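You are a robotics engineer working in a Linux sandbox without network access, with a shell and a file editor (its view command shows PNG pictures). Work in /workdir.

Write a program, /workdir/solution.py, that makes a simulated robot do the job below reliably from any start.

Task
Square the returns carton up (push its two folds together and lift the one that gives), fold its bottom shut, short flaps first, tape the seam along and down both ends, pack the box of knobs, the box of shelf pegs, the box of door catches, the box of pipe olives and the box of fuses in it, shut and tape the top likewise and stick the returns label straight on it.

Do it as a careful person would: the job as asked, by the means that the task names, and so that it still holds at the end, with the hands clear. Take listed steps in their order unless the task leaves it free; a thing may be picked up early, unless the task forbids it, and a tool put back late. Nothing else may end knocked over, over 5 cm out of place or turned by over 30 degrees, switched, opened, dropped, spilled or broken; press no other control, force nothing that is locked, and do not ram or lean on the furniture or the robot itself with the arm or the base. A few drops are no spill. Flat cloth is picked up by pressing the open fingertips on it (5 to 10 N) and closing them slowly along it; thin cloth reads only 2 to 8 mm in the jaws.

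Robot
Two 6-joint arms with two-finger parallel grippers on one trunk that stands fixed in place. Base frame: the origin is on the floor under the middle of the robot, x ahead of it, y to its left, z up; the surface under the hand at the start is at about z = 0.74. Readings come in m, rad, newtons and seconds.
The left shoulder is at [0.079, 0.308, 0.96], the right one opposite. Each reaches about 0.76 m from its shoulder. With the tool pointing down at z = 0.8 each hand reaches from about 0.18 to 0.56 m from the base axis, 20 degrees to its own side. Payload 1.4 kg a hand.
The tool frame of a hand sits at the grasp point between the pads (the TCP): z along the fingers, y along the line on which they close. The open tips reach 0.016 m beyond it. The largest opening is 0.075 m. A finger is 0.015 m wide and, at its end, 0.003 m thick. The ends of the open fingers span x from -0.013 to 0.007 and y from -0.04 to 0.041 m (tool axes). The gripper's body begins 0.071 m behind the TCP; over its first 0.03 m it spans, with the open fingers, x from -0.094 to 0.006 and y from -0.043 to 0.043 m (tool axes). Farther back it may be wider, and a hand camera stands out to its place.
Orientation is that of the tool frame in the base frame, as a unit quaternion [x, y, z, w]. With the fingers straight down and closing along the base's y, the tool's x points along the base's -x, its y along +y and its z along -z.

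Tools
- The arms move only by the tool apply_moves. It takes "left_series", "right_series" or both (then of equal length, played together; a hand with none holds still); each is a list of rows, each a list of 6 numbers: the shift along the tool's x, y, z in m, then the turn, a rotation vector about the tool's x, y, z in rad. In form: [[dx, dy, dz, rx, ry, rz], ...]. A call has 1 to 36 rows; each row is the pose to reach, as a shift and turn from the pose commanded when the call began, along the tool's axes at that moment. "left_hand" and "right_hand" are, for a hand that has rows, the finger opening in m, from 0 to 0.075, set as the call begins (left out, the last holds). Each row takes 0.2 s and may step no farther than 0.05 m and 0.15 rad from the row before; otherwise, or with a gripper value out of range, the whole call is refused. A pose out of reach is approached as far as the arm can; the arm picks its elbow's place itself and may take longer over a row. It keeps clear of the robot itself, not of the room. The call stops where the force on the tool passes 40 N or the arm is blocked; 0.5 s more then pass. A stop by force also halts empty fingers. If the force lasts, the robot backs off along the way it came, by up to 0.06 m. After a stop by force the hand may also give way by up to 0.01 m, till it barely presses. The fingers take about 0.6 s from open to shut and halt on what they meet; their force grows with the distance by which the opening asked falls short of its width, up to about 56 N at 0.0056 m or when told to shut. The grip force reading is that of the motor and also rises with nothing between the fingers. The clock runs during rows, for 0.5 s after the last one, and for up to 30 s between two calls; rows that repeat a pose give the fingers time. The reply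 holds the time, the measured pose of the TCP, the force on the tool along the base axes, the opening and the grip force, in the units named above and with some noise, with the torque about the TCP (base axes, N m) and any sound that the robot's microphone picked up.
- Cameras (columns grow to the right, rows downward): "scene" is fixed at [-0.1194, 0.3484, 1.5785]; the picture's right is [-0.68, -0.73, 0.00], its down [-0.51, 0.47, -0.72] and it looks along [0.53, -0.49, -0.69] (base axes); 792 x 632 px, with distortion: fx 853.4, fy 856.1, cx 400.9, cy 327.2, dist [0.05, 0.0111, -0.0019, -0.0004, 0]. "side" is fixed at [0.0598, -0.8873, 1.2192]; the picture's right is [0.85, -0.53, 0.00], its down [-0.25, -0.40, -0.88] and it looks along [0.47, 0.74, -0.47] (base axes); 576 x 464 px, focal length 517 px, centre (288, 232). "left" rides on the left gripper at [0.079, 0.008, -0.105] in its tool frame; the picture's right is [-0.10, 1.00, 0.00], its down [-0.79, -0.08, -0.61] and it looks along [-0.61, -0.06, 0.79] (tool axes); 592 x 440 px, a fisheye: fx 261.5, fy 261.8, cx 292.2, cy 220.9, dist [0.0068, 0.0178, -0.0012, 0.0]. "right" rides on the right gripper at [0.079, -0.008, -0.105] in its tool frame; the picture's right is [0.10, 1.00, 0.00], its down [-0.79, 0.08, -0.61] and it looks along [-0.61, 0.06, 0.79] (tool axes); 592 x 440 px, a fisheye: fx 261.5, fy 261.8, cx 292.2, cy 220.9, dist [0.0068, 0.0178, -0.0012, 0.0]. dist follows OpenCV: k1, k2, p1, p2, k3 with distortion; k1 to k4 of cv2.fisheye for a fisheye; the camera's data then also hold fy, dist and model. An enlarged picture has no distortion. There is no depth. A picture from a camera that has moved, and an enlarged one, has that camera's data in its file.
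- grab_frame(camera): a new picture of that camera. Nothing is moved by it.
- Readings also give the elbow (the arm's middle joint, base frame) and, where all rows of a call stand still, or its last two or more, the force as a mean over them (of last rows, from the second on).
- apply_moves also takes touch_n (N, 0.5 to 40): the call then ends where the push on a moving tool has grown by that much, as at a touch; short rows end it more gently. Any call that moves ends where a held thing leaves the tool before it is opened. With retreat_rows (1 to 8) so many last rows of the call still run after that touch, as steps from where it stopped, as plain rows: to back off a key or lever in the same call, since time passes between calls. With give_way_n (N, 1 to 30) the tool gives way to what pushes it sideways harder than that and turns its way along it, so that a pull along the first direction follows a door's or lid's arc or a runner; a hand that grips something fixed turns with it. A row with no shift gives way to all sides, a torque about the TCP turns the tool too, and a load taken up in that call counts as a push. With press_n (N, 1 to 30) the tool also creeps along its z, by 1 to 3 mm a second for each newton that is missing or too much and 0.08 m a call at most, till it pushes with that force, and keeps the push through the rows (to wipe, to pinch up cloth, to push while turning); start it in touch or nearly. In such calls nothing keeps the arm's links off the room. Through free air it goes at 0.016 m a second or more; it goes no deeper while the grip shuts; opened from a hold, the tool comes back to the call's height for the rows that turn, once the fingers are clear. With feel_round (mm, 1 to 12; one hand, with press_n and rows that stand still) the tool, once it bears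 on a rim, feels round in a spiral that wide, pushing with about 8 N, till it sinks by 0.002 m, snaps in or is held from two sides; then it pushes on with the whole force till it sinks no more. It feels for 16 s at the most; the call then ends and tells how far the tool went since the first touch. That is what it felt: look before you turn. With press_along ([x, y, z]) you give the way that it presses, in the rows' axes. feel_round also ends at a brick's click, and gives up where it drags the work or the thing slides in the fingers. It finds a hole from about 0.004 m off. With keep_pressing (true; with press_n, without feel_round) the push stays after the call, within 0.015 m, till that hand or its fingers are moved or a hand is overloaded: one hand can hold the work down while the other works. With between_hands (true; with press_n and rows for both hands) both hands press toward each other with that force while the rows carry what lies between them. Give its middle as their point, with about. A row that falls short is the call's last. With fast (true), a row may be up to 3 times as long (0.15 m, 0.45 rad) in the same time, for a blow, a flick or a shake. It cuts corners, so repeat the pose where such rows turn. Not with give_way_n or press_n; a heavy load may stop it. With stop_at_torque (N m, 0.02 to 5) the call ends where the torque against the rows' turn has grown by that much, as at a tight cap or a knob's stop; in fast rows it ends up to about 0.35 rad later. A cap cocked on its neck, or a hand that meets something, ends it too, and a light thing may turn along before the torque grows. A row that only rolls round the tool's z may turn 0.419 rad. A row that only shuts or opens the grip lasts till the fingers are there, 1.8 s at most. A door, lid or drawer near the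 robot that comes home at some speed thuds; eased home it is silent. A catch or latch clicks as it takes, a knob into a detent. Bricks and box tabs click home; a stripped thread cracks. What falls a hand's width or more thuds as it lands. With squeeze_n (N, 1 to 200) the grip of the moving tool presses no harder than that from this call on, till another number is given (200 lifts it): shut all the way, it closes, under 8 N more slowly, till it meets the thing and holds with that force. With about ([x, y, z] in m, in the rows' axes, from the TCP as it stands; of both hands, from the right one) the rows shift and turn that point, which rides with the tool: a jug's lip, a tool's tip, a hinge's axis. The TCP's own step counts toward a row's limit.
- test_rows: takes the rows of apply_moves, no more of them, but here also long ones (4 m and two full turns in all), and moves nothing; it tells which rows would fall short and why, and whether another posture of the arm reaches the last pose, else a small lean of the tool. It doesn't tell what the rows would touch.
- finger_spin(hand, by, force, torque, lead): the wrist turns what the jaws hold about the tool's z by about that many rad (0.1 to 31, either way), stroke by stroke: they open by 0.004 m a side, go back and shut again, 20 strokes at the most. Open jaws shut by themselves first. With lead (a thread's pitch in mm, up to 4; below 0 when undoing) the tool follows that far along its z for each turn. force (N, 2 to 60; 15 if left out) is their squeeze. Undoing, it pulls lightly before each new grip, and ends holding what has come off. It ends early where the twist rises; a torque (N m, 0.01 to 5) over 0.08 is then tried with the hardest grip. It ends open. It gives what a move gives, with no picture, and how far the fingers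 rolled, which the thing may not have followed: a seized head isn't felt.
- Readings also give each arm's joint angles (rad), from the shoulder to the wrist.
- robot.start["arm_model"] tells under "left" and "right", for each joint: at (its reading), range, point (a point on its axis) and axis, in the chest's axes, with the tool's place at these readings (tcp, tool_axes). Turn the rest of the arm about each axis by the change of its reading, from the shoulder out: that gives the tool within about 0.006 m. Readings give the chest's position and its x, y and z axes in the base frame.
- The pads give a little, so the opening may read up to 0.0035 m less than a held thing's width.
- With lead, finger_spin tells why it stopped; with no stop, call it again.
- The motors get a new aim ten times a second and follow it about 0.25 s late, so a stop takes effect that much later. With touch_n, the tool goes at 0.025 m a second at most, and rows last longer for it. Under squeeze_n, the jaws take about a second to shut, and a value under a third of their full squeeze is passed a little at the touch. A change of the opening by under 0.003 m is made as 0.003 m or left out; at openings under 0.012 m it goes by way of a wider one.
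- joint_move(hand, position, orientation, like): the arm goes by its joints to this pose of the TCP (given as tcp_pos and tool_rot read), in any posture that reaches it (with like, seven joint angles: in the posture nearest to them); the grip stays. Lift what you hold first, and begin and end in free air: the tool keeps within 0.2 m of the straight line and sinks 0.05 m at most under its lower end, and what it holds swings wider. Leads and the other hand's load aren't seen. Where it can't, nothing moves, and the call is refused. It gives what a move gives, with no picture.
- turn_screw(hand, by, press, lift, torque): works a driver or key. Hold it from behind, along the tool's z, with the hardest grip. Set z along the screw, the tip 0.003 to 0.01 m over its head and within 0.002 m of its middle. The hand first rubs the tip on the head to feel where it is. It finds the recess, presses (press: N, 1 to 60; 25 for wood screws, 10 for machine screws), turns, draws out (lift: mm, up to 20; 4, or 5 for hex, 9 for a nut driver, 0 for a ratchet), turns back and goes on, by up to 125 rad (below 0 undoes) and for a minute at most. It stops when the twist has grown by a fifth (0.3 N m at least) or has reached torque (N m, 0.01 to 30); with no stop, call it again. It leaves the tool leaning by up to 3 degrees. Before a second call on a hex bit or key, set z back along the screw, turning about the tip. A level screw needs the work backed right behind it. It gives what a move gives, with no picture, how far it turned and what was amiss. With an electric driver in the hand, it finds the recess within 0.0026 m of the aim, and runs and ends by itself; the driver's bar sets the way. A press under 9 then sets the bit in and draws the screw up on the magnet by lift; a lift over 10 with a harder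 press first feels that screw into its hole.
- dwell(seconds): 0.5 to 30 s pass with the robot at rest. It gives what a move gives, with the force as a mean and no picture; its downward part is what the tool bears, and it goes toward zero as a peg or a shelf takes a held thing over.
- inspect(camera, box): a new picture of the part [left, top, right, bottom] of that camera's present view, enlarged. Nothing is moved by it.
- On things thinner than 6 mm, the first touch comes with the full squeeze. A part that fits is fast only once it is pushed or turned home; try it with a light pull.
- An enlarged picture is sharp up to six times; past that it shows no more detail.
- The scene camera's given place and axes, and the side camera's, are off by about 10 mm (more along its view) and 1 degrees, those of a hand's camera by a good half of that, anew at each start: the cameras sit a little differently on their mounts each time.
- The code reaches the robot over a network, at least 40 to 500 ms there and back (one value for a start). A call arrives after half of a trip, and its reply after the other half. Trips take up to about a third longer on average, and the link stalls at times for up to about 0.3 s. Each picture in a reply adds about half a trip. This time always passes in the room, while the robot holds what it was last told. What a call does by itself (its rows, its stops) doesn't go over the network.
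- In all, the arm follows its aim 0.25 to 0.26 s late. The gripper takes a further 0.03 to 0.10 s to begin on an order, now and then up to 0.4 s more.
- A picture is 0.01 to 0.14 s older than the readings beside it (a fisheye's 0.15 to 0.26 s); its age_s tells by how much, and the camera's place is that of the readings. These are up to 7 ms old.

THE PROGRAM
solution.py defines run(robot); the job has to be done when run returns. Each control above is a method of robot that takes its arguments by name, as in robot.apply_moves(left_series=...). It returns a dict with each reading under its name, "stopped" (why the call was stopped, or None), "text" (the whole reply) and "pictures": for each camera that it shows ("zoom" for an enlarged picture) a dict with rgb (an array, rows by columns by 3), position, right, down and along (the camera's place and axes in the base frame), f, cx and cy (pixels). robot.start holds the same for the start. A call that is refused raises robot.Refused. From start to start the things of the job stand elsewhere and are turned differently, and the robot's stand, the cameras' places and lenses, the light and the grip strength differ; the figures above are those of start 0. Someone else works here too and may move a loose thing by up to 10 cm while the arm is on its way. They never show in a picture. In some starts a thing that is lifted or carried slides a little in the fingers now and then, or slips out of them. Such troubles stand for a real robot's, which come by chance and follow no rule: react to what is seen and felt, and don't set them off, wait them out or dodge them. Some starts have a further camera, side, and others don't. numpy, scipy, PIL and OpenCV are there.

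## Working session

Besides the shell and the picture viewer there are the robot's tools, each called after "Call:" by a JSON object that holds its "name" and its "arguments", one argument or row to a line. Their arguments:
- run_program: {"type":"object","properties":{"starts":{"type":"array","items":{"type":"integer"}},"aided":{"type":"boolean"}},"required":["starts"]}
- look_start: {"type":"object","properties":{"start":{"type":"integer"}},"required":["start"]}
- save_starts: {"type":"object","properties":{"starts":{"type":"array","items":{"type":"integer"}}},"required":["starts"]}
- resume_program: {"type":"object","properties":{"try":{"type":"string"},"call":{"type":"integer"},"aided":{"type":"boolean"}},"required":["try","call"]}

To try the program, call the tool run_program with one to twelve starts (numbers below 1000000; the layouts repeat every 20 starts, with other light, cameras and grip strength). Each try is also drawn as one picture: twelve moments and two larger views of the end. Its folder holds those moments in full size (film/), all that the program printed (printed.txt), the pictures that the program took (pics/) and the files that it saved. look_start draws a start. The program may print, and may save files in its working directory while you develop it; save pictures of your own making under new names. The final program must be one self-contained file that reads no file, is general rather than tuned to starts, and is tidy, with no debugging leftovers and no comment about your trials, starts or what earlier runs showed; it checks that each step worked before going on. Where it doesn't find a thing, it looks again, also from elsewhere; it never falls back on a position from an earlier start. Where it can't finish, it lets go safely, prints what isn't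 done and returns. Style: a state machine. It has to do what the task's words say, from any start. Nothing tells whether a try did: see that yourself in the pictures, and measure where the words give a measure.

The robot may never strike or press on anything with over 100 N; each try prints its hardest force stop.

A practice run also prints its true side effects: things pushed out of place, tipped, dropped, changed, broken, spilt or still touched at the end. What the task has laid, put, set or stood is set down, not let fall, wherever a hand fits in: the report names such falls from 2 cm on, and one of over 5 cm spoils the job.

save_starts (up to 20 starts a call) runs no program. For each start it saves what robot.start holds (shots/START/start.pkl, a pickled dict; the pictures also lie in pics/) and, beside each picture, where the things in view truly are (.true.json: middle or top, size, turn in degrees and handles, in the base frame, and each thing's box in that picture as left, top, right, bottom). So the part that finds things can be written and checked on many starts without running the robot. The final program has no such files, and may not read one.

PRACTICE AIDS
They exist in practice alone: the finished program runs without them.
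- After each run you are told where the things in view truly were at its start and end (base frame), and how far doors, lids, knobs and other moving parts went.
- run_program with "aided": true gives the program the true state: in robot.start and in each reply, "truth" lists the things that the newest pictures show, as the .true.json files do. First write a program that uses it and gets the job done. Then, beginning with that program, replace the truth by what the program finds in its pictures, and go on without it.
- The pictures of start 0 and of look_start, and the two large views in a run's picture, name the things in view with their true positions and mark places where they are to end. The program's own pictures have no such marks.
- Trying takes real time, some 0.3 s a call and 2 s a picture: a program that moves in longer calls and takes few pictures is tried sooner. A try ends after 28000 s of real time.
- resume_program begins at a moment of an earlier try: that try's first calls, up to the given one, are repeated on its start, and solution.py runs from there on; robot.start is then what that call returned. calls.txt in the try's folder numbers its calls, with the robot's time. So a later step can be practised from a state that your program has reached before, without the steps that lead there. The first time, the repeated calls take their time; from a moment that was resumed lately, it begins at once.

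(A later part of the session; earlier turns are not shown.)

```bash
cd /workdir && cat src/c_motion.py src/d_things.py
```

```text
# ----------------------------------------------------------------------------
# Moving the arms.
# ----------------------------------------------------------------------------
ROW_TIME, ROW_SHIFT, ROW_TURN, ROWS = 0.2, 0.049, 0.148, 36
SIDE = {"left": 1, "right": -1}
PARKED = {hand: pose((0.27, 0.5 * side, 1.0), aimed(0.75 * side, 0.35)) for hand, side in SIDE.items()}


class Slipped(Trouble):
    """A held thing has left the fingers."""


class Path:
    """Poses for a tool, and how it is to push in each: with a force at a point of the tool, and a twist."""

    def __init__(self, poses, force=NOWHERE, point=TIP, twist=NOWHERE):
        self.poses = np.reshape(poses, (-1, 4, 4))
        force = np.broadcast_to(force, (len(self.poses), 3))
        self.wrench = np.hstack([force, twist + np.cross(along(self.poses, point), force)])


class Arm:
    """One arm: where it is, where it is meant to be, and what it holds."""

    def __init__(self, hand, reply):
        self.hand = hand
        self.linkage = AS_READ[hand]
        self.read(reply)
        self.rest()
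        self.let_go()

    def read(self, reply):
        R = Rotation.from_quat(reply[self.hand + "_tool_rot"]).as_matrix()
        self.reported = pose(reply[self.hand + "_tcp_pos"], R)
        self.joints = AS_READ[self.hand].inverse(self.reported)[0]
        self.angles = reply[self.hand + "_joint angles"]
        self.width = reply[self.hand + "_gripper_width"]

    def rest(self):
        """Takes the present posture for the one that is commanded."""
        self.meant = self.sent = self.joints
        self.wrench, self.trend, self.trim = np.zeros((3, 6))

    def take(self, weight, middle, balls=NO_BALLS):
        self.weight, self.middle, self.held = weight, middle, balls

    def let_go(self):
        self.take(0.0, NOWHERE)

    @property
    def now(self):
        return self.linkage.forward(self.joints)

    @property
    def goal(self):
        return self.linkage.forward(self.meant)

    def balls(self, Q=None, width=None):
        return self.linkage.balls(self.joints if Q is None else Q, self.width if width is None else width, self.held)

    def bearing(self, poses, wrench):
        """The postures for some poses, and those to command so that the soft joints hold them under load."""
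        Q = self.linkage.inverse(poses)[0]
        load = np.concatenate(np.broadcast_arrays(Z, np.cross(along(poses, self.middle), Z)), -1) * self.weight
        return Q, Q + self.linkage.torques(Q, wrench + load) / STIFFNESS

    def commands(self, poses, wrench):
        """The postures to command for a row of poses, each joint led by as much as friction holds it back."""
        Q, loaded = self.bearing(poses, wrench)
        trends = []
        for step in np.diff(np.vstack([self.meant, Q]), axis=0):
            self.trend = np.clip(self.trend + step / 0.006, -1, 1)
            trends.append(self.trend)
        self.meant, self.wrench = Q[-1], wrench[-1]
        return np.clip(loaded + FRICTION_LAG * trends + self.trim, JOINT_LOW, JOINT_HIGH)


class Motion:
    """Plans free ways for the two arms, and turns poses in the base frame into rows."""

    def __init__(self, robot):
        self.robot = robot
        self.arms = {hand: Arm(hand, robot.start) for hand in HANDS}
        self.room = dict(FIXTURES)
        self.heard = []

    def read(self, reply):
        for arm in self.arms.values():
            arm.read(reply)
        self.heard += [sound.strip() for sound in str(reply.get("heard") or "").split(",") if sound]
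        self.reply = reply  # DEV
        return reply

    def blocks(self, but=()):
        return [b for name, blocks in self.room.items() if name not in but for b in blocks]

    def rate(self, hand, poses, width=0.0, but=(), solid=(), held=NO_BALLS, wrench=None, **exempt):
        """How well an arm can take each row of poses: about its least gap, in m, or below zero."""
        arm = self.arms[hand]
        Q, spare = arm.linkage.inverse(poses)
        if wrench is not None:
            loaded = arm.bearing(poses, wrench)[1]
            spare = np.minimum(spare, 0.05 + np.minimum(loaded - JOINT_LOW, JOINT_HIGH - loaded).min(-1))
        spare = np.atleast_1d(spare.min(-1))
        score, reached = spare - 1, spare > 0.04
        if reached.any():
            balls = arm.linkage.balls(Q.reshape(-1, *Q.shape[-2:])[reached], width, held)
            gaps = gaps_of(balls, [*self.blocks(but), *solid], **exempt)
            score[reached] = np.minimum(gaps.min(-1), 0.08 * spare[reached])
        return score

    def move(self, paths, speed=0.1, turn=0.7, grip=None, hold=0, **options):
        """Takes each hand of paths through its poses, all in step, and sets the grips that are named."""
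        paths = {hand: path if isinstance(path, Path) else Path(path) for hand, path in paths.items()}
        count = max([len(path.poses) for path in paths.values()] + [1])
        ways, lengths = {}, np.zeros(count)
        for hand in {*paths, *(grip or ())}:
            arm = self.arms[hand]
            poses, wrench = arm.goal[None], arm.wrench[None]
            if hand in paths:
                poses, wrench = np.concatenate([poses, paths[hand].poses]), np.vstack([wrench, paths[hand].wrench])
            index = np.minimum(np.arange(count + 1), len(poses) - 1)
            ways[hand] = poses[index], wrench[index]
            told = arm.linkage.forward(arm.bearing(*ways[hand])[1])
            distance, angle = gap(told[:-1], told[1:])
            lengths = np.max([lengths, distance / (speed * ROW_TIME), angle / (turn * ROW_TIME)], 0)
        marks = np.concatenate([[0], np.cumsum(lengths + 1e-6)])
        stops = [0] + [marks[i + 1] for i in range(count) if i == count - 1 or lengths[i:i + 2].max() > 1]
        rows = np.concatenate([np.linspace(a, b, math.ceil(b - a) + 1)[1:] for a, b in zip(stops, stops[1:])])
        place = np.interp(np.pad(rows, (0, hold), "edge"), marks, np.arange(count + 1))
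        i = np.minimum(place.astype(int), count - 1)
        s = place - i
        self.send({hand: self.arms[hand].commands(between(poses[i], poses[i + 1], s),
                                                  wrench[i] + times(s, wrench[i + 1] - wrench[i]))
                   for hand, (poses, wrench) in ways.items()}, grip, **options)

    def send(self, postures, grip=None, **options):
        """Plays rows of postures, with more of them between those that lie too far apart."""
        postures = {hand: np.vstack([self.arms[hand].sent, Q]) for hand, Q in postures.items()}
        while True:
            poses = {hand: AS_READ[hand].forward(Q) for hand, Q in postures.items()}
            steps = [np.maximum(*np.divide(gap(T[:-1], T[1:]), [[ROW_SHIFT], [ROW_TURN]])) for T in poses.values()]
            long = np.flatnonzero(np.max(steps, 0) > 1)
            if not len(long):
                break
            postures = {hand: np.insert(Q, long + 1, (Q[long] + Q[long + 1]) / 2, 0) for hand, Q in postures.items()}
        call = {hand + "_hand": float(width) for hand, width in (grip or {}).items()}
        first = 0
        while first < len(steps[0]):
            rows = {hand: inv(T[first]) @ T[first + 1:first + 1 + ROWS] for hand, T in poses.items()}
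            wide = np.max([gap(S, pose())[1] for S in rows.values()], 0) > 2.6
            n = int(np.argmax(wide)) if wide.any() else len(wide)
            for hand, S in rows.items():
                call[hand + "_series"] = np.hstack([origin(S), rotvec(S[:, :3, :3])])[:n].round(6).tolist()
            reply = self.read(self.robot.apply_moves(**call, **options))
            first, call = first + n, {}
            for hand, Q in postures.items():
                self.arms[hand].sent = Q[first]
            self.trace(postures, first == len(steps[0]))  # DEV
            self.check(reply, postures)

    def check(self, reply, hands):
        """Raises Trouble if a call was cut short, with the commanded poses known again."""
        short = [key for key in reply if key.startswith(("left hand", "right hand"))]
        if not reply["stopped"] and not short:
            return
        for hand in hands:
            arm = self.arms[hand]
            arm.rest()
            if short or hand not in reply["stopped"]:
                self.anchor(arm)
        why = reply["stopped"] or short[0]
        raise (Slipped if "left the tool" in why else Trouble)(why.split(";")[0])

    def anchor(self, arm):
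        """Commands an arm to stay where it is."""
        turn = Rotation.from_matrix(arm.reported[:3, :3]).as_quat()
        try:
            self.read(self.robot.joint_move(hand=arm.hand, position=origin(arm.reported).tolist(),
                                            orientation=turn.tolist(), like=arm.angles))
        except self.robot.Refused:
            arm.rest()

    def grip(self, widths, hold=2, **options):
        self.move({}, grip=widths, hold=hold, **options)

    def settle(self, *hands, within=0.002):
        """Takes up what the joints' friction has left of the way to the poses that are meant."""
        for _ in range(2):
            postures = {}
            for arm in map(self.arms.get, hands):
                distance, angle = gap(arm.now, arm.goal)
                if max(distance, 0.1 * angle) > within:
                    left = np.clip(arm.meant - arm.joints, -0.06, 0.06)
                    trend = np.where(np.abs(left) > 0.002, np.sign(left), arm.trend)
                    arm.trim = arm.trim + np.where(trend * arm.trend > 0, left, 0)
                    arm.trend = trend
                    postures[arm.hand] = arm.commands(arm.goal[None], arm.wrench[None]).repeat(2, 0)
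            if postures:
                self.send(postures)

    def way(self, hand, T, width, other, margin):
        """Postures along a free way to a pose, with the other arm in the posture given, if any; or None."""
        arm, solid = self.arms[hand], self.blocks()
        partner = None if other is None else self.arms[OTHER[hand]].balls(other)
        goal = np.clip(arm.linkage.inverse(T)[0], JOINT_LOW, JOINT_HIGH)
        if gaps_of(arm.balls(goal, width), [], other=partner) < 0.002:
            return None
        return route(arm.meant, goal, lambda Q: gaps_of(arm.balls(Q, width), solid, other=partner), margin)

    def ways(self, goals, widths, margin):
        """A free way for each hand, if they go one after the other; or None."""
        orders = [list(goals), list(goals)[::-1]][:len(goals)]
        for order, margin in [(order, m) for m in (margin, margin / 2, margin / 5) for order in orders]:
            ways, other = {}, self.arms[OTHER[order[0]]].joints
            for hand in order:
                ways[hand] = self.way(hand, goals[hand], widths[hand], other, margin)
                if ways[hand] is None:
                    break
                other = ways[hand][-1]
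            else:
                return ways
        for hand in goals: note("  no way", hand, origin(self.arms[hand].now).round(2), origin(goals[hand]).round(2), "other", origin(self.arms[OTHER[hand]].now).round(2), [(n, round(float(gaps_of(self.arms[hand].balls(Q, widths[hand]), b)), 3)) for Q in (self.arms[hand].meant, self.arms[hand].linkage.inverse(goals[hand])[0]) for n, b in self.room.items() if gaps_of(self.arms[hand].balls(Q, widths[hand]), b) < 0.01], [round(float(gaps_of(self.arms[hand].balls(Q, widths[hand]), [], other=self.arms[OTHER[hand]].balls())), 3) for Q in (self.arms[hand].meant, self.arms[hand].linkage.inverse(goals[hand])[0])])  # DEV
        return None

    def travel(self, goals, grip=None, margin=0.025, speed=0.23):
        """Goes to poses through free air, round whatever is in the way: both arms at once where they can."""
        grip = grip or {}
        widths = {hand: max(self.arms[hand].width, grip.get(hand, 0)) for hand in goals}
        ways = self.ways(goals, widths, margin)
        if ways is None and len(goals) == 2 and goals is not PARKED:
            self.travel(PARKED)
            ways = self.ways(goals, widths, margin)
        if ways is None:
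            raise Trouble("an arm finds no free way")
        turns = [{hand: Q} for hand, Q in ways.items()]
        if len(ways) == 2:
            count = max(map(len, ways.values()))
            both = {hand: ndimage.zoom(Q, (count / len(Q), 1), order=1) for hand, Q in ways.items()}
            left, right = (self.arms[hand].balls(both[hand], widths[hand]) for hand in HANDS)
            if off_balls(*left, *right).min() > margin:
                turns = [both]
        for postures in turns:
            for hand in postures:
                self.arms[hand].trim = np.zeros(6)
            self.move({hand: self.arms[hand].linkage.forward(Q) for hand, Q in postures.items()}, speed, 0.68,
                      {hand: grip[hand] for hand in postures if hand in grip}, hold=1)

    def calls(self):  # DEV
        return getattr(self.robot, "_n", 1) - 1 + getattr(self, "base", 0)  # DEV

    def trace(self, hands, last):  # DEV
        reply = self.reply  # DEV
        s = f"[{self.calls()}] t={reply['time_s']:.1f}"  # DEV
        for h in sorted(hands):  # DEV
            arm = self.arms[h]  # DEV
            e = (origin(arm.now) - origin(arm.goal)) * 1000 * last  # DEV
            a = deg(gap(arm.now, arm.goal)[1]) * last  # DEV
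            s += f" {h[0]} p={(origin(arm.now) * 1000).round().astype(int).tolist()} e={e.round().astype(int).tolist()} a={a:.0f} F={np.round(reply[h + '_force']).astype(int).tolist()} w={arm.width * 1000:.0f}{'/%.0f' % reply[h + '_gripper_force'] if reply[h + '_gripper_force'] > 3 and arm.width > 0.0009 else ''}".replace(", ", ",")  # DEV
        s += "".join(f" | {k}: {v}" for k, v in reply.items() if v and not k.startswith(("left_", "right_", "chest", "text", "time_s", "pictures", "truth", "arm_model", "stops so", "stopped in")) and "joints allow" not in k)  # DEV
        note("   ", s[:300])  # DEV


# ----------------------------------------------------------------------------
# The things of the job. Colours are ranges of brightness, hue (degrees) and strength; see class View.
# ----------------------------------------------------------------------------
class Colour:
    def __init__(self, bright, hue, strength):
        self.bright, self.hue, self.strength = bright, hue, strength

    def __call__(self, tones):
        """How well some tones fit, from 0 to 1."""
        def within(value, low, high, soft):
            return np.clip(np.minimum(value - low, high - value) / soft + 0.5, 0, 1)

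        bright, red, yellow = np.moveaxis(tones, -1, 0)
        half = (self.hue[1] - self.hue[0]) / 2
        hue = wrap(deg(np.arctan2(yellow, red)) - self.hue[0] - half, 360)
        return (within(bright, *self.bright, 0.3) * within(hue, -half - 4, half + 4, 8)
                * within(np.hypot(red, yellow), *self.strength, 0.1))


class Thing:
    """Something made of blocks, with most of its colour round its heart. The parts named in round are drums."""
    round = ()
    heart = NOWHERE
    period = math.pi

    def __init__(self, T, size, colour):
        self.T, self.size, self.colour = T, np.asarray(size), colour

    def placed(self, T):
        thing = object.__new__(type(self))
        thing.__dict__.update(self.__dict__, T=T)
        return thing

    def moved(self, by):
        return self.placed(nudged(self.T, by))

    def blocks(self):
        return [block(self.T, *self.size)]

    def bounds(self):
        """Blocks to keep clear of; the first is the part that is gripped."""
        return self.blocks()

    def seamless(self):
        """For each block, those of its faces (-x, +x, -y, +y, -z, +z) whose edges don't show."""
        return np.zeros((len(self.blocks()), 6), bool)

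    def surface(self, tones):
        """How much some tones look like the thing."""
        return self.colour(tones)

    def likeness(self, inner, outer, part):
        """How much the tones on the two sides of a step in a picture look like those at the thing's edge."""
        return self.colour(inner) * (1 - self.colour(outer))


# The tape gun's frame: origin in the roller's middle, x from the handle to the roller, y toward the roll,
# z up when it lies on its side plate.
GUN_HEIGHT, ROLLER = 0.029, 0.012
GUN_MIDDLE, HANDLE, HUB = vec(-0.14, 0.045, 0), vec(-0.233, 0.0335, 0), vec(-0.106, 0.059, 0)
RED = Colour((3.2, 5.4), (20, 44), (0.7, 3))
TAPE = Colour((3.4, 5.4), (54, 74), (0.78, 3))


class Gun(Thing):
    round = (1, 2)
    heart = HUB
    period = 2 * math.pi
    weight, middle, squeeze = 4.0, GUN_MIDDLE, 200

    def __init__(self):
        super().__init__(pose((0, 0, TABLE + GUN_HEIGHT)), (0.31, 0.02, 0.058), RED)

    def blocks(self):
        return [block(self.T @ pose(HANDLE), 0.124, 0.019, 0.028),
                block(self.T @ pose(HUB), 0.073, 0.073, 0.05), block(self.T @ pose(HUB), 0.1075, 0.1075, 0.048)]

    def bounds(self):
        return [block(self.T @ pose(HANDLE), 0.124, 0.02, 0.03), block(self.T @ pose((-0.072, 0.05, 0)), 0.168, 0.124, 0.058)]

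    def balls(self):
        return np.array([(0, 0, z, 0.013) for z in (-0.016, 0.016)] + [(-0.035, 0.015, 0, 0.026)]
                        + [(*(HUB + 0.027 * heading(a)), 0.031) for a in np.arange(6) * math.pi / 3]
                        + [(x, HANDLE[1], 0, 0.018) for x in (-0.18, -0.215, -0.25, -0.282)])

    def likeness(self, inner, outer, part):
        return np.where(part == 2, TAPE(inner), RED(inner) * (1 - RED(outer)))


class HeldGun(Gun):
    """The gun in the fingers. It is moved along its own axes, and turned about the grip."""

    def __init__(self, tool, grip):
        super().__init__()
        self.T, self.pivot = tool @ inv(grip), pose(origin(grip))

    def moved(self, by):
        return self.placed(self.T @ nudged(self.pivot, by) @ inv(self.pivot))


# The carton's frame: origin in the middle between its walls, x along the long walls, z along the tube.
# Sides 0 to 3 face +x, +y, -x and -y. Ends are 1 (toward +z) and -1. A flap's angle is 0 when it
# stands straight and a right angle when it is shut.
LENGTH, WIDTH, BOARD = 0.24, 0.17, 0.0036
HINGE = (0.047, 0.0505)
FLAP, SLIT = 0.0862, 0.003
SHORT, LONG = (0, 2), (1, 3)
SHUT, FLAT = math.pi / 2, rad(2)
LID = HINGE[1] + BOARD / 2
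CARTON_WEIGHT = 1.1
KRAFT = Colour((3.0, 5.5), (50, 74), (0.3, 1.0))


class Carton(Thing):
    def __init__(self, T, corner=SHUT, flaps=None):
        super().__init__(T, (LENGTH, WIDTH, 2 * LID), KRAFT)
        self.corner = corner
        self.flaps = flaps or {(end, side): 0.0 for end in (1, -1) for side in range(4)}

    def folded(self, sides, angle):
        return Carton(self.T, self.corner, {**self.flaps, **{(1, side): angle for side in sides}})

    def moved(self, by):
        """The carton shifted and turned by six numbers, then sheared by one and its flaps folded by eight."""
        flaps = {key: angle + more for (key, angle), more in zip(self.flaps.items(), by[7:])}
        return Carton(nudged(self.T, by), self.corner + by[6], flaps)

    def upended(self):
        """The same carton, counted from its other end."""
        flaps = {(end, side): self.flaps[-end, -side % 4] for end, side in self.flaps}
        return Carton(self.T @ np.diag([1.0, -1, -1, 1]), math.pi - self.corner, flaps)

    def wall(self, side):
        """A wall's pose: origin in its middle, x along it, y inward, z along the tube."""
        c, s = math.cos(self.corner), math.sin(self.corner)
        ax, ay, mx, my = ((c, s, LENGTH, 0), (-1, 0, c * WIDTH, s * WIDTH))[side % 2]
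        k = 1 if side < 2 else -1
        return self.T @ [[k * ax, -k * ay, 0, k * (mx + ay * BOARD) / 2], [k * ay, k * ax, 0, k * (my - ax * BOARD) / 2],
                         [0, 0, 1, 0], [0, 0, 0, 1]]

    def hinge(self, side, end=1):
        return self.wall(side) @ [[end, 0, 0, 0], [0, 1, 0, 0], [0, 0, end, end * HINGE[side % 2]], [0, 0, 0, 1]]

    def flap(self, side, angle):
        """A flap's pose: origin in the middle of its hinge, x along that, y out of its inner face, z to its edge."""
        return self.hinge(side) @ pose(R=rot(-X, angle))

    def blocks(self):
        """Each side's wall and its two flaps."""
        out = []
        for side in range(4):
            span = (WIDTH, LENGTH)[side % 2]
            out.append((self.wall(side), np.array([span / 2, BOARD / 2, HINGE[side % 2]])))
            for end in (1, -1):
                c, s = math.cos(self.flaps[end, side]), math.sin(self.flaps[end, side])
                T = self.hinge(side, end) @ [[1, 0, 0, 0], [0, c, s, s * FLAP / 2], [0, -s, c, c * FLAP / 2], [0, 0, 0, 1]]
                out.append((T, np.array([span / 2 - SLIT, BOARD / 2, FLAP / 2])))
        return out

    def seamless(self):
        out = np.zeros((12, 6), bool)
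        out[::3, 4:] = True
        for side in range(4):
            bend = self.corner if side % 2 == 0 else math.pi - self.corner
            out[3 * side, :2] = bend < 0.4, math.pi - bend < 0.4
            for i, end in ((1, 1), (2, -1)):
                out[3 * side + i, 4] = abs(self.flaps[end, side]) < 0.4
        return out

    def likeness(self, inner, outer, part):
        return 0.1 + 0.9 * KRAFT(inner)

    def grounded(self):
        """The carton raised or lowered till it rests on the table."""
        return self.placed(raised(self.T, TABLE - corners(self.blocks())[:, 2].min()))


def flat_carton(x, y, yaw):
    return Carton(lying(x, y, 0, yaw) @ pose(R=rot(X, SHUT)), FLAT).grounded()


BOXES = {"knobs": ((0.085, 0.045, 0.036), Colour((3, 5.4), (-75, -20), (0.22, 3))),
         "shelf pegs": ((0.07, 0.045, 0.03), Colour((3, 5.4), (120, 190), (0.24, 3))),
         "door catches": ((0.09, 0.04, 0.034), Colour((3.3, 5.4), (46, 64), (0.9, 3))),
         "pipe olives": ((0.06, 0.042, 0.032), Colour((3, 5.4), (220, 255), (0.3, 3))),
         "fuses": ((0.065, 0.04, 0.028), Colour((3.3, 5.4), (75, 92), (0.9, 3)))}
PRINT = Colour((3.9, 6), (-200, 200), (-1, 0.27))
WHITE = Colour((4.7, 6), (-200, 200), (-1, 0.25))
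WOOD = Colour((4.2, 5.6), (54, 80), (0.28, 0.85))


class Box(Thing):
    """One of the small boxes: coloured, with white print."""
    weight, middle, squeeze = 1.0, NOWHERE, 15

    def __init__(self, name):
        size, colour = BOXES[name]
        super().__init__(pose((0, 0, TABLE + size[2] / 2)), size, colour)
        self.faded = Colour(colour.bright, colour.hue, (0.8 * colour.strength[0], 3))

    def balls(self):
        return np.array([(k * (self.size[0] / 2 - 0.017), 0, 0, 0.024) for k in (-1, 0, 1)])

    def surface(self, tones):
        return np.maximum(self.colour(tones), 0.6 * PRINT(tones))

    def likeness(self, inner, outer, part):
        return np.maximum(self.faded(inner), 0.7 * PRINT(inner)) * (1 - self.colour(outer)) * (1 - 0.7 * PRINT(outer))


class Label(Thing):
    """The label on its feeder. Its x runs from the end that stands out to the end that sticks."""

    def __init__(self):
        super().__init__(pose((0, 0, TABLE + 0.075)), (0.114, 0.076, 0.0004), WHITE)

    def bounds(self):
        return [self.blocks()[0], block(self.T @ pose((0.026, 0, -0.038)), 0.106, 0.12, 0.074)]
```

```bash
cd /workdir && cat src/g_bench.py src/m_job.py src/z_dev.py
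```

```text
# ----------------------------------------------------------------------------
# What all steps share: looking, making way, picking up and putting down.
# ----------------------------------------------------------------------------
class Moved(Trouble):
    """A thing is not where it was when the step was planned."""


def best(score, why, least=0.0):
    """The index of the best of some choices, if that is good enough."""
    k = int(np.argmax(score))
    note(f"  plan {why}: {score[k]:.4f} ({int((score > least).sum())} of {len(score)})")  # DEV
    if score[k] < least:
        raise Trouble(f"the arms can't {why}")
    return k


def hovering(T, by=0.06):
    """A tool drawn off its work, half up and half back."""
    return shifted(T, times(by, unit(Z - axis(T, 2))))


def gazes(target, distances):
    """Tool poses from which a hand's camera has a point in plain sight, beside the fingers."""
    azimuth, height, roll, far = choices(rad(np.arange(0, 360, 20)), rad([28, 42, 56, 70, 84]),
                                         rad(np.arange(0, 360, 30)), distances)
    ray = aimed(azimuth, math.pi / 2 - height, roll)
    return pose(target - times(far, ray[..., 2]), ray @ rot(X, rad(-22))) @ inv(HAND_CAMERA)


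class Bench(Motion):
    """The robot at its bench, and what it knows of the things there."""

    def __init__(self, robot):
        super().__init__(robot)
        self.things = {}
        self.holding = {}

    @property
    def carton(self):
        return self.eyes.carton

    def enter(self, name, thing):
        """Notes where a thing lies."""
        self.things[name] = thing
        self.room[name] = thing.bounds()

    def screens(self, *but):
        """What may hide a thing from a camera."""
        return self.blocks((*FIXTURES, "card", "unseen", *but))

    def swept(self, hand, poses, width=0.0):
        """The balls of an arm in all of some poses."""
        middles, radii = self.arms[hand].balls(self.arms[hand].linkage.inverse(poses.reshape(-1, 4, 4))[0], width)
        return middles.reshape(-1, 3), np.tile(radii, len(middles))

    def vantage(self, hand, target, other, distances=(0.3, 0.38, 0.46), worth=None, solid=()):
        """A pose near the present one from which to look at a point, clear of the other arm's balls.
        Where there is none, the hand's parking pose."""
        arm = self.arms[hand]
        poses = gazes(target, distances)
        room = self.rate(hand, poses, arm.width, solid=solid, held=arm.held, other=other)
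        poses, room = poses[room > 0.01, 0], room[room > 0.01]
        if not len(poses):
            return PARKED[hand]
        Q = arm.linkage.inverse(poses)[0]
        score = 60 * np.minimum(room, 0.03) - 0.5 * joint_distance(Q, arm.joints) + 0.8 * axis(poses, 2) @ -Z
        score += 3 * np.minimum(SIDE[hand] * (origin(poses)[:, 1] - target[1]), 0.2)
        return poses[np.argmax(score + (worth(Q, poses) if worth else 0))]

    def approach(self, hand, poses, width=None, margin=0.025, sweep=()):
        """Takes a hand to the first of some poses. Before that, the other arm gets out of the way of all
        of them, and of the blocks that the work will sweep through."""
        arm, idle, poses = self.arms[hand], self.arms[OTHER[hand]], poses.reshape(-1, 4, 4)
        widest, sweep = max(arm.width, width or 0), [(T, half + 0.02) for T, half in sweep]
        way = self.way(hand, poses[0], widest, None, margin / 2)
        middles, radii = self.swept(hand, poses if way is None else chained(arm.linkage.forward(way[::-3]), poses), widest)
        if gaps_of(idle.balls(), [*self.blocks(FIXTURES), *sweep], other=(middles, radii + 0.015)) < 0.01:
            aside = self.vantage(idle.hand, origin(self.carton.T), (middles, radii + 0.02), solid=sweep)
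            blocked = self.ways({idle.hand: aside}, {idle.hand: idle.width}, margin) is None
            self.travel(PARKED if blocked else {idle.hand: aside})
        self.travel({hand: poses[0]}, None if width is None else {hand: width}, margin)

    def face(self, hand, point, normal, least):
        """Takes a hand's camera in front of a surface, near enough to its normal (a cosine) if it can."""
        self.travel({hand: self.vantage(hand, point, self.arms[OTHER[hand]].balls(), (0.22, 0.28, 0.36), lambda Q, T: (
            10 * np.minimum(unit(origin(T @ HAND_CAMERA) - point) @ normal, least)))})

    def stand_back(self, hands=HANDS):
        """Takes hands to where they see the carton."""
        target, goals = origin(self.carton.T), {}
        for hand in hands:
            other = OTHER[hand]
            balls = self.swept(other, goals[other], OPEN) if other in goals else self.arms[other].balls()
            goals[hand] = self.vantage(hand, target, balls)
        self.travel(goals)

    def views(self, P, hands=HANDS):
        """New views of some points, from the fixed cameras and from the hands that face them."""
        views = [self.eyes.take(name, P) for name in self.eyes.fixed]
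        for arm in map(self.arms.get, hands):
            rays = unit(at(inv(arm.linkage.camera(arm.joints)), P))
            if np.mean((rays[:, 2] > 0.55) & (rays[:, 1] < 0.3)) > 0.15:
                views.append(self.eyes.take(arm.hand))
        return views

    def watch(self, hands=HANDS, shapes=None):
        """Looks at the carton. Where it isn't as expected, searches for it, also in other shapes."""
        views, others = self.views(corners(self.carton.blocks()), hands), self.screens("carton")
        fit = self.eyes.fit(views, others)
        self.show("watch", views, fit)  # DEV
        if fit.share < 0.55:
            views = [self.eyes.take(name) for name in self.eyes.fixed] + [view for view in views if view.camera in HANDS]
            fit = self.seek(views, others, shapes or [self.carton], fit)
        fit = self.unfold(views, others, fit)
        if fit.share < 0.5 or fit.count < 40:
            raise Trouble("the carton isn't seen")
        self.eyes.believe(fit)
        self.views_seen = views

    def seek(self, views, others, shapes, fit):
        """The best fit of the carton in any of some shapes, anywhere near."""
        loose = carton_doubt(0.01, 0.06, 0.05, dict.fromkeys(range(4), 0.15), height=0.003)
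        known = self.eyes.carton, self.eyes.cov.copy()
        for shape in shapes:
            for guess in search(views[-3:], shape, 0.14, rad(np.arange(-36, 37, 4)), 3):
                self.eyes.expect(guess, loose)
                trial = self.eyes.fit(views, others, starts=(16, 4))
                if trial.evidence > fit.evidence + 10:
                    fit, known = trial, (guess, self.eyes.cov.copy())
        self.eyes.carton, self.eyes.cov = known
        self.show("seek", views, fit)  # DEV
        return fit

    def unfold(self, views, others, fit):
        """A better fit, where one of the upper flaps stands otherwise than it was thought to."""
        met, carton = np.concatenate(fit.met), fit.thing
        for side in range(4):
            own = met[fit.part == 3 * side + 1]
            if len(own) < 6 or np.mean(own > 0.3) > 0.45:
                continue
            angles = rad(np.arange(-20, 116, 4))
            scores = [sum(evidence(Outline(view, carton.folded([side], angle), others).met(1.5)) for view in views)
                      for angle in angles]
            carton = carton.folded([side], angles[int(np.argmax(scores))])
        if max(abs(angle - fit.thing.flaps[key]) for key, angle in carton.flaps.items()) < rad(6):
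            return fit
        known = self.eyes.carton, self.eyes.cov.copy()
        self.eyes.expect(carton, carton_doubt(0.004, 0.03, 0.03, dict.fromkeys(range(4), 0.06), height=0.002))
        trial = self.eyes.fit(views, others, starts=(8, 1))
        self.show("unfold", views, trial)  # DEV
        if trial.evidence > fit.evidence + 5:
            return trial
        self.eyes.carton, self.eyes.cov = known
        return fit

    def confirm_carton(self, hands=HANDS):
        """Looks at the carton once more before touching it."""
        before = self.carton.T
        self.eyes.loosen(carton_doubt(0.003, 0.015, 0.005))
        self.watch(hands)
        distance, angle = gap(before, self.carton.T)
        if distance > 0.02 or angle > 0.15:
            raise Moved("the carton has moved")

    def find(self, name):
        """Searches the table for a thing, from one place after another."""
        thing = self.things[name]
        middle = at(thing.T, thing.heart)
        self.room.pop(name, None)
        for reach, offset in ((0.15, None), (0.2, NOWHERE), (0.7, 0.15 * Y), (0.7, -0.15 * Y)):
            if offset is not None:
                hand = "left" if middle[1] + offset[1] > -0.1 else "right"
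                self.travel({hand: self.vantage(hand, middle + offset, self.arms[OTHER[hand]].balls())})
            views = [self.eyes.take(camera) for camera in (*self.eyes.fixed, *HANDS)]
            spans = [np.clip(middle[i] + vec(-reach, reach), *limits) for i, limits in enumerate(self.table)]
            found = self.eyes.locate(thing, views, *spans, self.screens())
            self.show("find " + name, views, self.eyes.last)  # DEV
            if found:
                return self.enter(name, found)
        self.room[name] = thing.bounds()
        raise Trouble(f"the {name} can't be found")

    def confirm(self, name, hand):
        """Looks at a thing from close by, before it is touched or after it has been put down."""
        thing = self.things[name]
        views = self.views(corners(thing.bounds()), [hand])
        fit = self.eyes.refine(thing, views, doubt(0.005, 0.1), self.screens(name), starts=(30, 4, 1))
        self.show("confirm " + name, views, fit)  # DEV
        if fit.share > 0.38 and fit.count >= 12:
            self.enter(name, fit.thing.placed(level(fit.thing.T, origin(thing.T)[2])))
        else:
            self.find(name)
        distance, angle = gap(thing.T, self.things[name].T)
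        return distance < 0.02 and angle < 0.3

    def pick(self, hand, name, grip, opening, skew=0.0):
        """Takes a thing with the tool at a pose in the thing's frame; a skewed grip turns it into line."""
        def place():
            return self.things[name].T @ pose(R=rot(Z, skew))

        self.approach(hand, chained(hovering(place() @ grip, 0.07), place() @ grip), opening)
        if not self.confirm(name, hand):
            raise Moved(f"the {name} has moved")
        thing, arm, T = self.things[name], self.arms[hand], place() @ grip
        self.move({hand: chained(hovering(T, 0.045), T)})
        self.settle(hand)
        self.grip({hand: 0}, squeeze_n=thing.squeeze)
        width = abs(axis(grip, 1) @ (thing.size * (1, 1, 0)))
        if abs(arm.width - width) > 0.008:
            raise Trouble(f"the {hand} hand has missed the {name}")
        balls = thing.balls()
        arm.take(thing.weight, at(inv(grip), thing.middle), np.column_stack([at(inv(grip), balls[:, :3]), balls[:, 3]]))
        self.holding[hand] = name, grip, arm.width
        del self.room[name]
        self.move({hand: hovering(T, 0.05)})
        self.check_hold(hand)

    def check_hold(self, hand):
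        name, _, width = self.holding[hand]
        if self.arms[hand].width < width - 0.008:
            raise Slipped(f"the {name} has left the {hand} hand")

    def release(self, hand, place, opening):
        """Opens the hand where the thing that it holds has come to rest."""
        name = self.holding.pop(hand)[0]
        self.arms[hand].let_go()
        self.grip({hand: opening})
        self.enter(name, self.things[name].placed(place))

    def put(self, hand, place, opening):
        """Sets what a hand holds on the table."""
        name, grip, _ = self.holding[hand]
        T = place @ grip
        self.approach(hand, chained(hovering(T, 0.05), T), margin=0.018)
        self.check_hold(hand)
        self.move({hand: chained(raised(T, 0.02), raised(T, 0.008))})
        self.move({hand: raised(T, -0.003)}, speed=0.04)
        self.release(hand, place, opening)
        self.move({hand: chained(hovering(T, 0.03), hovering(T, 0.07))}, speed=0.15, hold=1)
        self.confirm(name, hand)

    def free_places(self, thing, places, margin, but=(), also=()):
        """At which of some places a thing stands on the table, with a margin to everything else."""
        P = at(places[:, None], spread(thing.placed(pose()).bounds()))
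        foot = P[:, -25:]
        on = np.all([(foot[..., i] > low + 0.005) & (foot[..., i] < high - 0.005) for i, (low, high) in enumerate(self.table)], (0, 2))
        on[on] = off_blocks(P[on], [*self.blocks((*FIXTURES, *but)), *also]).min(1) > margin
        return on


# ----------------------------------------------------------------------------
# The job.
# ----------------------------------------------------------------------------
class State(enum.Enum):
    SURVEY = "find the things"
    CLEAR = "make room for the carton"
    SQUARE = "square the carton up"
    STAND = "stand it on end"
    BOTTOM_SHORT = "fold the bottom's short flaps"
    BOTTOM_LONG = "fold the bottom's long flaps"
    BOTTOM_TAPE = "tape the bottom"
    TURN = "turn the carton over"
    PACK = "pack the boxes"
    TOP_SHORT = "fold the top's short flaps"
    TOP_LONG = "fold the top's long flaps"
    TOP_TAPE = "tape the top"
    STOW = "put the tape gun back"
    LABEL = "stick the label on"
    DONE = "done"


STATES = list(State)
TRIES = 5


class Job(Labelling):
    """Each state's step returns the state to go to, or None for the next one. A step that meets trouble is
    backed out of and tried again from what is seen then."""

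    def __init__(self, robot):
        super().__init__(robot)
        self.state = State.SURVEY
        self.tries = dict.fromkeys(State, 0)
        self.packed = {}
        self.label_in_hand = None

    def steps(self):
        return {State.SURVEY: self.survey, State.CLEAR: self.clear, State.SQUARE: self.square, State.STAND: self.stand,
                State.BOTTOM_SHORT: self.fold_short, State.BOTTOM_LONG: self.fold_long, State.BOTTOM_TAPE: self.seal,
                State.TURN: self.turn, State.PACK: self.pack_next,
                State.TOP_SHORT: self.fold_short, State.TOP_LONG: self.fold_long, State.TOP_TAPE: self.seal,
                State.STOW: self.stow_gun, State.LABEL: self.label}

    def run(self):
        while self.state is not State.DONE:
            if self.checkpoint(): return  # DEV
            try:
                self.state = self.steps()[self.state]() or STATES[STATES.index(self.state) + 1]
            except (Trouble, self.robot.Refused) as trouble:
                print(f"While trying to {self.state.value}: {trouble}.")
                note("!!! TROUBLE", self.state.name, trouble)  # DEV
                self.tries[self.state] += 1
                self.recover()
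                if self.tries[self.state] >= TRIES:
                    return print("Not done:", "; ".join(state.value for state in STATES[STATES.index(self.state):-1]) + ".")
        self.checkpoint()  # DEV
        print("The carton is packed, taped and labelled.")

    def clear(self):
        self.choose_site()
        self.make_room(self.keep_out(), open_carton(self.site))

    def seal(self):
        self.tape()
        if not self.check_tape():
            raise Trouble("the tape has gaps")

    def turn(self):
        self.turn_over()
        if not self.on_end():
            raise Trouble("the carton isn't upright")

    def pack_next(self):
        waiting = [name for name in BOXES if name not in self.packed]
        if waiting:
            self.centre()
            self.pack(waiting[0])
            return State.PACK

    def recover(self):
        """Takes the load off both hands, sets down what they hold, stands back and looks."""
        for step in (self.ease_off, self.set_down, self.look_again):
            try:
                step()
            except (Trouble, self.robot.Refused) as trouble:
                note("!!! in recovery", step.__name__, trouble)  # DEV
                print(f"While backing off: {trouble}.")

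    def ease_off(self):
        self.move({hand: arm.now for hand, arm in self.arms.items()})
        empty = [hand for hand in HANDS if hand not in self.holding and not (hand == "left" and self.label_in_hand)]
        self.grip({hand: max(self.arms[hand].width, 0.03) for hand in empty if self.arms[hand].width > 0.0009} or {"left": self.arms["left"].width})
        for hand, arm in self.arms.items():
            if gaps_of(arm.balls(), self.blocks()) < 0.02:
                ways = chained(backed(arm.now, 0.05), hovering(arm.now, 0.06), raised(arm.now, 0.06))[:, None]
                self.move({hand: ways[np.argmax(self.rate(hand, ways, arm.width, held=arm.held))]})

    def set_down(self):
        for hand, (name, grip, width) in list(self.holding.items()):
            if self.arms[hand].width < width - 0.008:
                del self.holding[hand]
                self.arms[hand].let_go()
                self.things[name] = self.things[name].placed(level(self.arms[hand].now @ inv(grip), origin(self.things[name].T)[2]))
                self.find(name)
            else:
                self.put(hand, self.things[name].T, min(OPEN, width + 0.024))

    def look_again(self):
        if self.state is not State.SURVEY:
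            self.eyes.loosen(carton_doubt(0.008, 0.06, 0.04, dict.fromkeys(range(4), 0.1)))
            self.stand_back()
            self.watch()


def run(robot):
    Job(robot).run()


# ---- development only -------------------------------------------------------
np.set_printoptions(suppress=True, linewidth=200)
def dev_start():
    m = re.search(r"start(\d+)", os.getcwd()); return int(m.group(1)) if m else -1
def plain(o):
    if isinstance(o, enum.Enum): return ("@enum", o.name)
    if isinstance(o, dict): return ("@dict", [(plain(k), plain(v)) for k, v in o.items()])
    if isinstance(o, (list, tuple)): return ("@list" if isinstance(o, list) else "@tuple", [plain(v) for v in o])
    if globals().get(type(o).__name__) is type(o) and type(o).__name__ != "Rotation":
        return ("@obj", type(o).__name__, {k: plain(v) for k, v in o.__dict__.items() if k not in ("robot", "motion", "tone", "rgb", "views_seen", "reply", "last", "truth") and not (k == "arms" and isinstance(o, Eyes))})
    return o
def unplain(o):
    if not isinstance(o, tuple): return o
    if o[0] == "@enum": return State[o[1]]
    if o[0] == "@dict": return {unplain(k): unplain(v) for k, v in o[1]}
    if o[0] == "@obj":
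        x = object.__new__(globals()[o[1]]); x.__dict__.update({k: unplain(v) for k, v in o[2].items()}); return x
    return (list if o[0] == "@list" else tuple)(unplain(v) for v in o[1])
def dev_truth(self):
    T = getattr(self.eyes, "truth", {})
    c = T.get("returns carton")
    if not c: return ""
    return f" TRUE {c['centre']} yaw {c['yaw']} tilt {c['tilt']} " + " ".join("".join(w[0] for w in n.split()[2:]) + f"={t['now']:.0f}" for n, t in T.items() if "now" in t and "carton" in n and abs(t["now"]) > 3)
def show(self, label, views, fit):
    if fit is None: return note(f"  see {label}: nothing")
    t = fit.thing
    s = f"  see {label} [{self.calls()}] {'+'.join(v.camera[:2] for v in views)} share {fit.share:.2f} n {fit.count} " + "/".join(f"{(m > 0.3).mean():.2f}" if len(m) else "-" for m in fit.met)
    if isinstance(t, Carton):
        s += f" p {origin(t.T).round(3)} wall {origin(t.wall(3)).round(3)} yaw {deg(yaw_of(axis(t.T, 0))):.1f} up {axis(t.T, 2)[2]:.2f} corner {deg(t.corner):.0f} flaps {[round(deg(t.flaps[1, k])) for k in range(4)]}" + ("" if label in ("learn", "flat") else dev_truth(self))
    else:
        s += f" p {at(t.T, GUN_MIDDLE if isinstance(t, Gun) else NOWHERE).round(3)} yaw {deg(yaw_of(axis(t.T, 0))):.1f}"
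        for n, k in getattr(self.eyes, "truth", {}).items():
            if n.split()[-1] in label.split() and "carton" not in n: s += f" TRUE {k.get('centre')} {k.get('yaw')} {k.get('tilt')}"
    note(s)
    os.makedirs("see", exist_ok=True)
    name = f"see/{self.calls():04d}_{len(os.listdir('see')):03d}_{label.split(' shown')[0].replace(' ', '_')}"
    shown = [v for v in views if True][-4:] if len(views) != len(fit.cameras) else views
    ims = []
    for v in views[:16]:
        match = [T for T in fit.cameras if gap(T, v.T)[0] < 0.06 and gap(T, v.T)[1] < 0.25]
        if not match: continue
        T0, v.T = v.T, min(match, key=lambda T: gap(T, v.T)[0] + gap(T, v.T)[1])
        im = v.rgb.copy(); O = Outline(v, t, self.screens("carton") if isinstance(t, Carton) else (), spacing=6)
        for p, k in zip(O.uv, O.met()): cv2.circle(im, tuple((p * 16).astype(int)), 18, (0, 255, 0) if k > 0.3 else (255, 0, 255), -1, cv2.LINE_AA, 4)
        v.T = T0
        ims.append(cv2.resize(im, (528, 420), interpolation=cv2.INTER_AREA))
    if ims: cv2.imwrite(name + ".jpg", np.hstack(ims[:4])[:, :, ::-1])
    if len(views) <= 4:
        with open(name + ".pkl", "wb") as f:
            pickle.dump({"job": plain(self), "views": plain(views), "fit": plain(t), "images": [cv2.imencode(".jpg", v.rgb, [cv2.IMWRITE_JPEG_QUALITY, 97, cv2.IMWRITE_JPEG_SAMPLING_FACTOR, cv2.IMWRITE_JPEG_SAMPLING_FACTOR_444])[1] for v in views]}, f)
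def checkpoint(self):
    t = getattr(self, "reply", self.robot.start)["time_s"]
    note(f"=== {self.state.name} call {self.calls()} t={t:.1f} real {time.time() - T_REAL:.0f}")
    with open(f"cp_{self.calls():04d}_{self.state.name}.pkl", "wb") as f: pickle.dump({"t": t, "call": self.calls(), "job": plain(self)}, f)
    return self.state.name in STOP
Job.show, Job.checkpoint = show, checkpoint
T_REAL = time.time()
def revive(data, robot):
    job = unplain(data); job.robot = robot; job.eyes.motion, job.eyes.arms = job, job.arms
    return job
def run(robot):
    import traceback
    robot.no_side = dev_start() // 20 % 2 == 1 and NO_SIDE
    job = None
    if robot.start["time_s"] > 0:
        found = []
        for f in glob.glob(f"/workdir/runs/{RESUME}*_start{dev_start()}/cp_*.pkl"):
            call = int(os.path.basename(f).split("_")[1])
            try: t = [float(l.split()[1]) for l in open(os.path.dirname(f) + "/calls.txt") if l.split()[0] == str(call)]
            except OSError: continue
            if t and abs(t[0] - robot.start["time_s"]) < 2.5: found.append(f)
        f = max(found); d = pickle.load(open(f, "rb"))
        job = revive(d["job"], robot); job.base = d["call"]; job.tries = dict.fromkeys(State, 0); note("resumed", f)
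    else: job = Job(robot)
    try: (EXPERIMENT or Job.run)(job)
    except Exception: note("!!! CRASH", traceback.format_exc()); raise
STOP, NO_SIDE, EXPERIMENT, RESUME = (), True, None, ""
```

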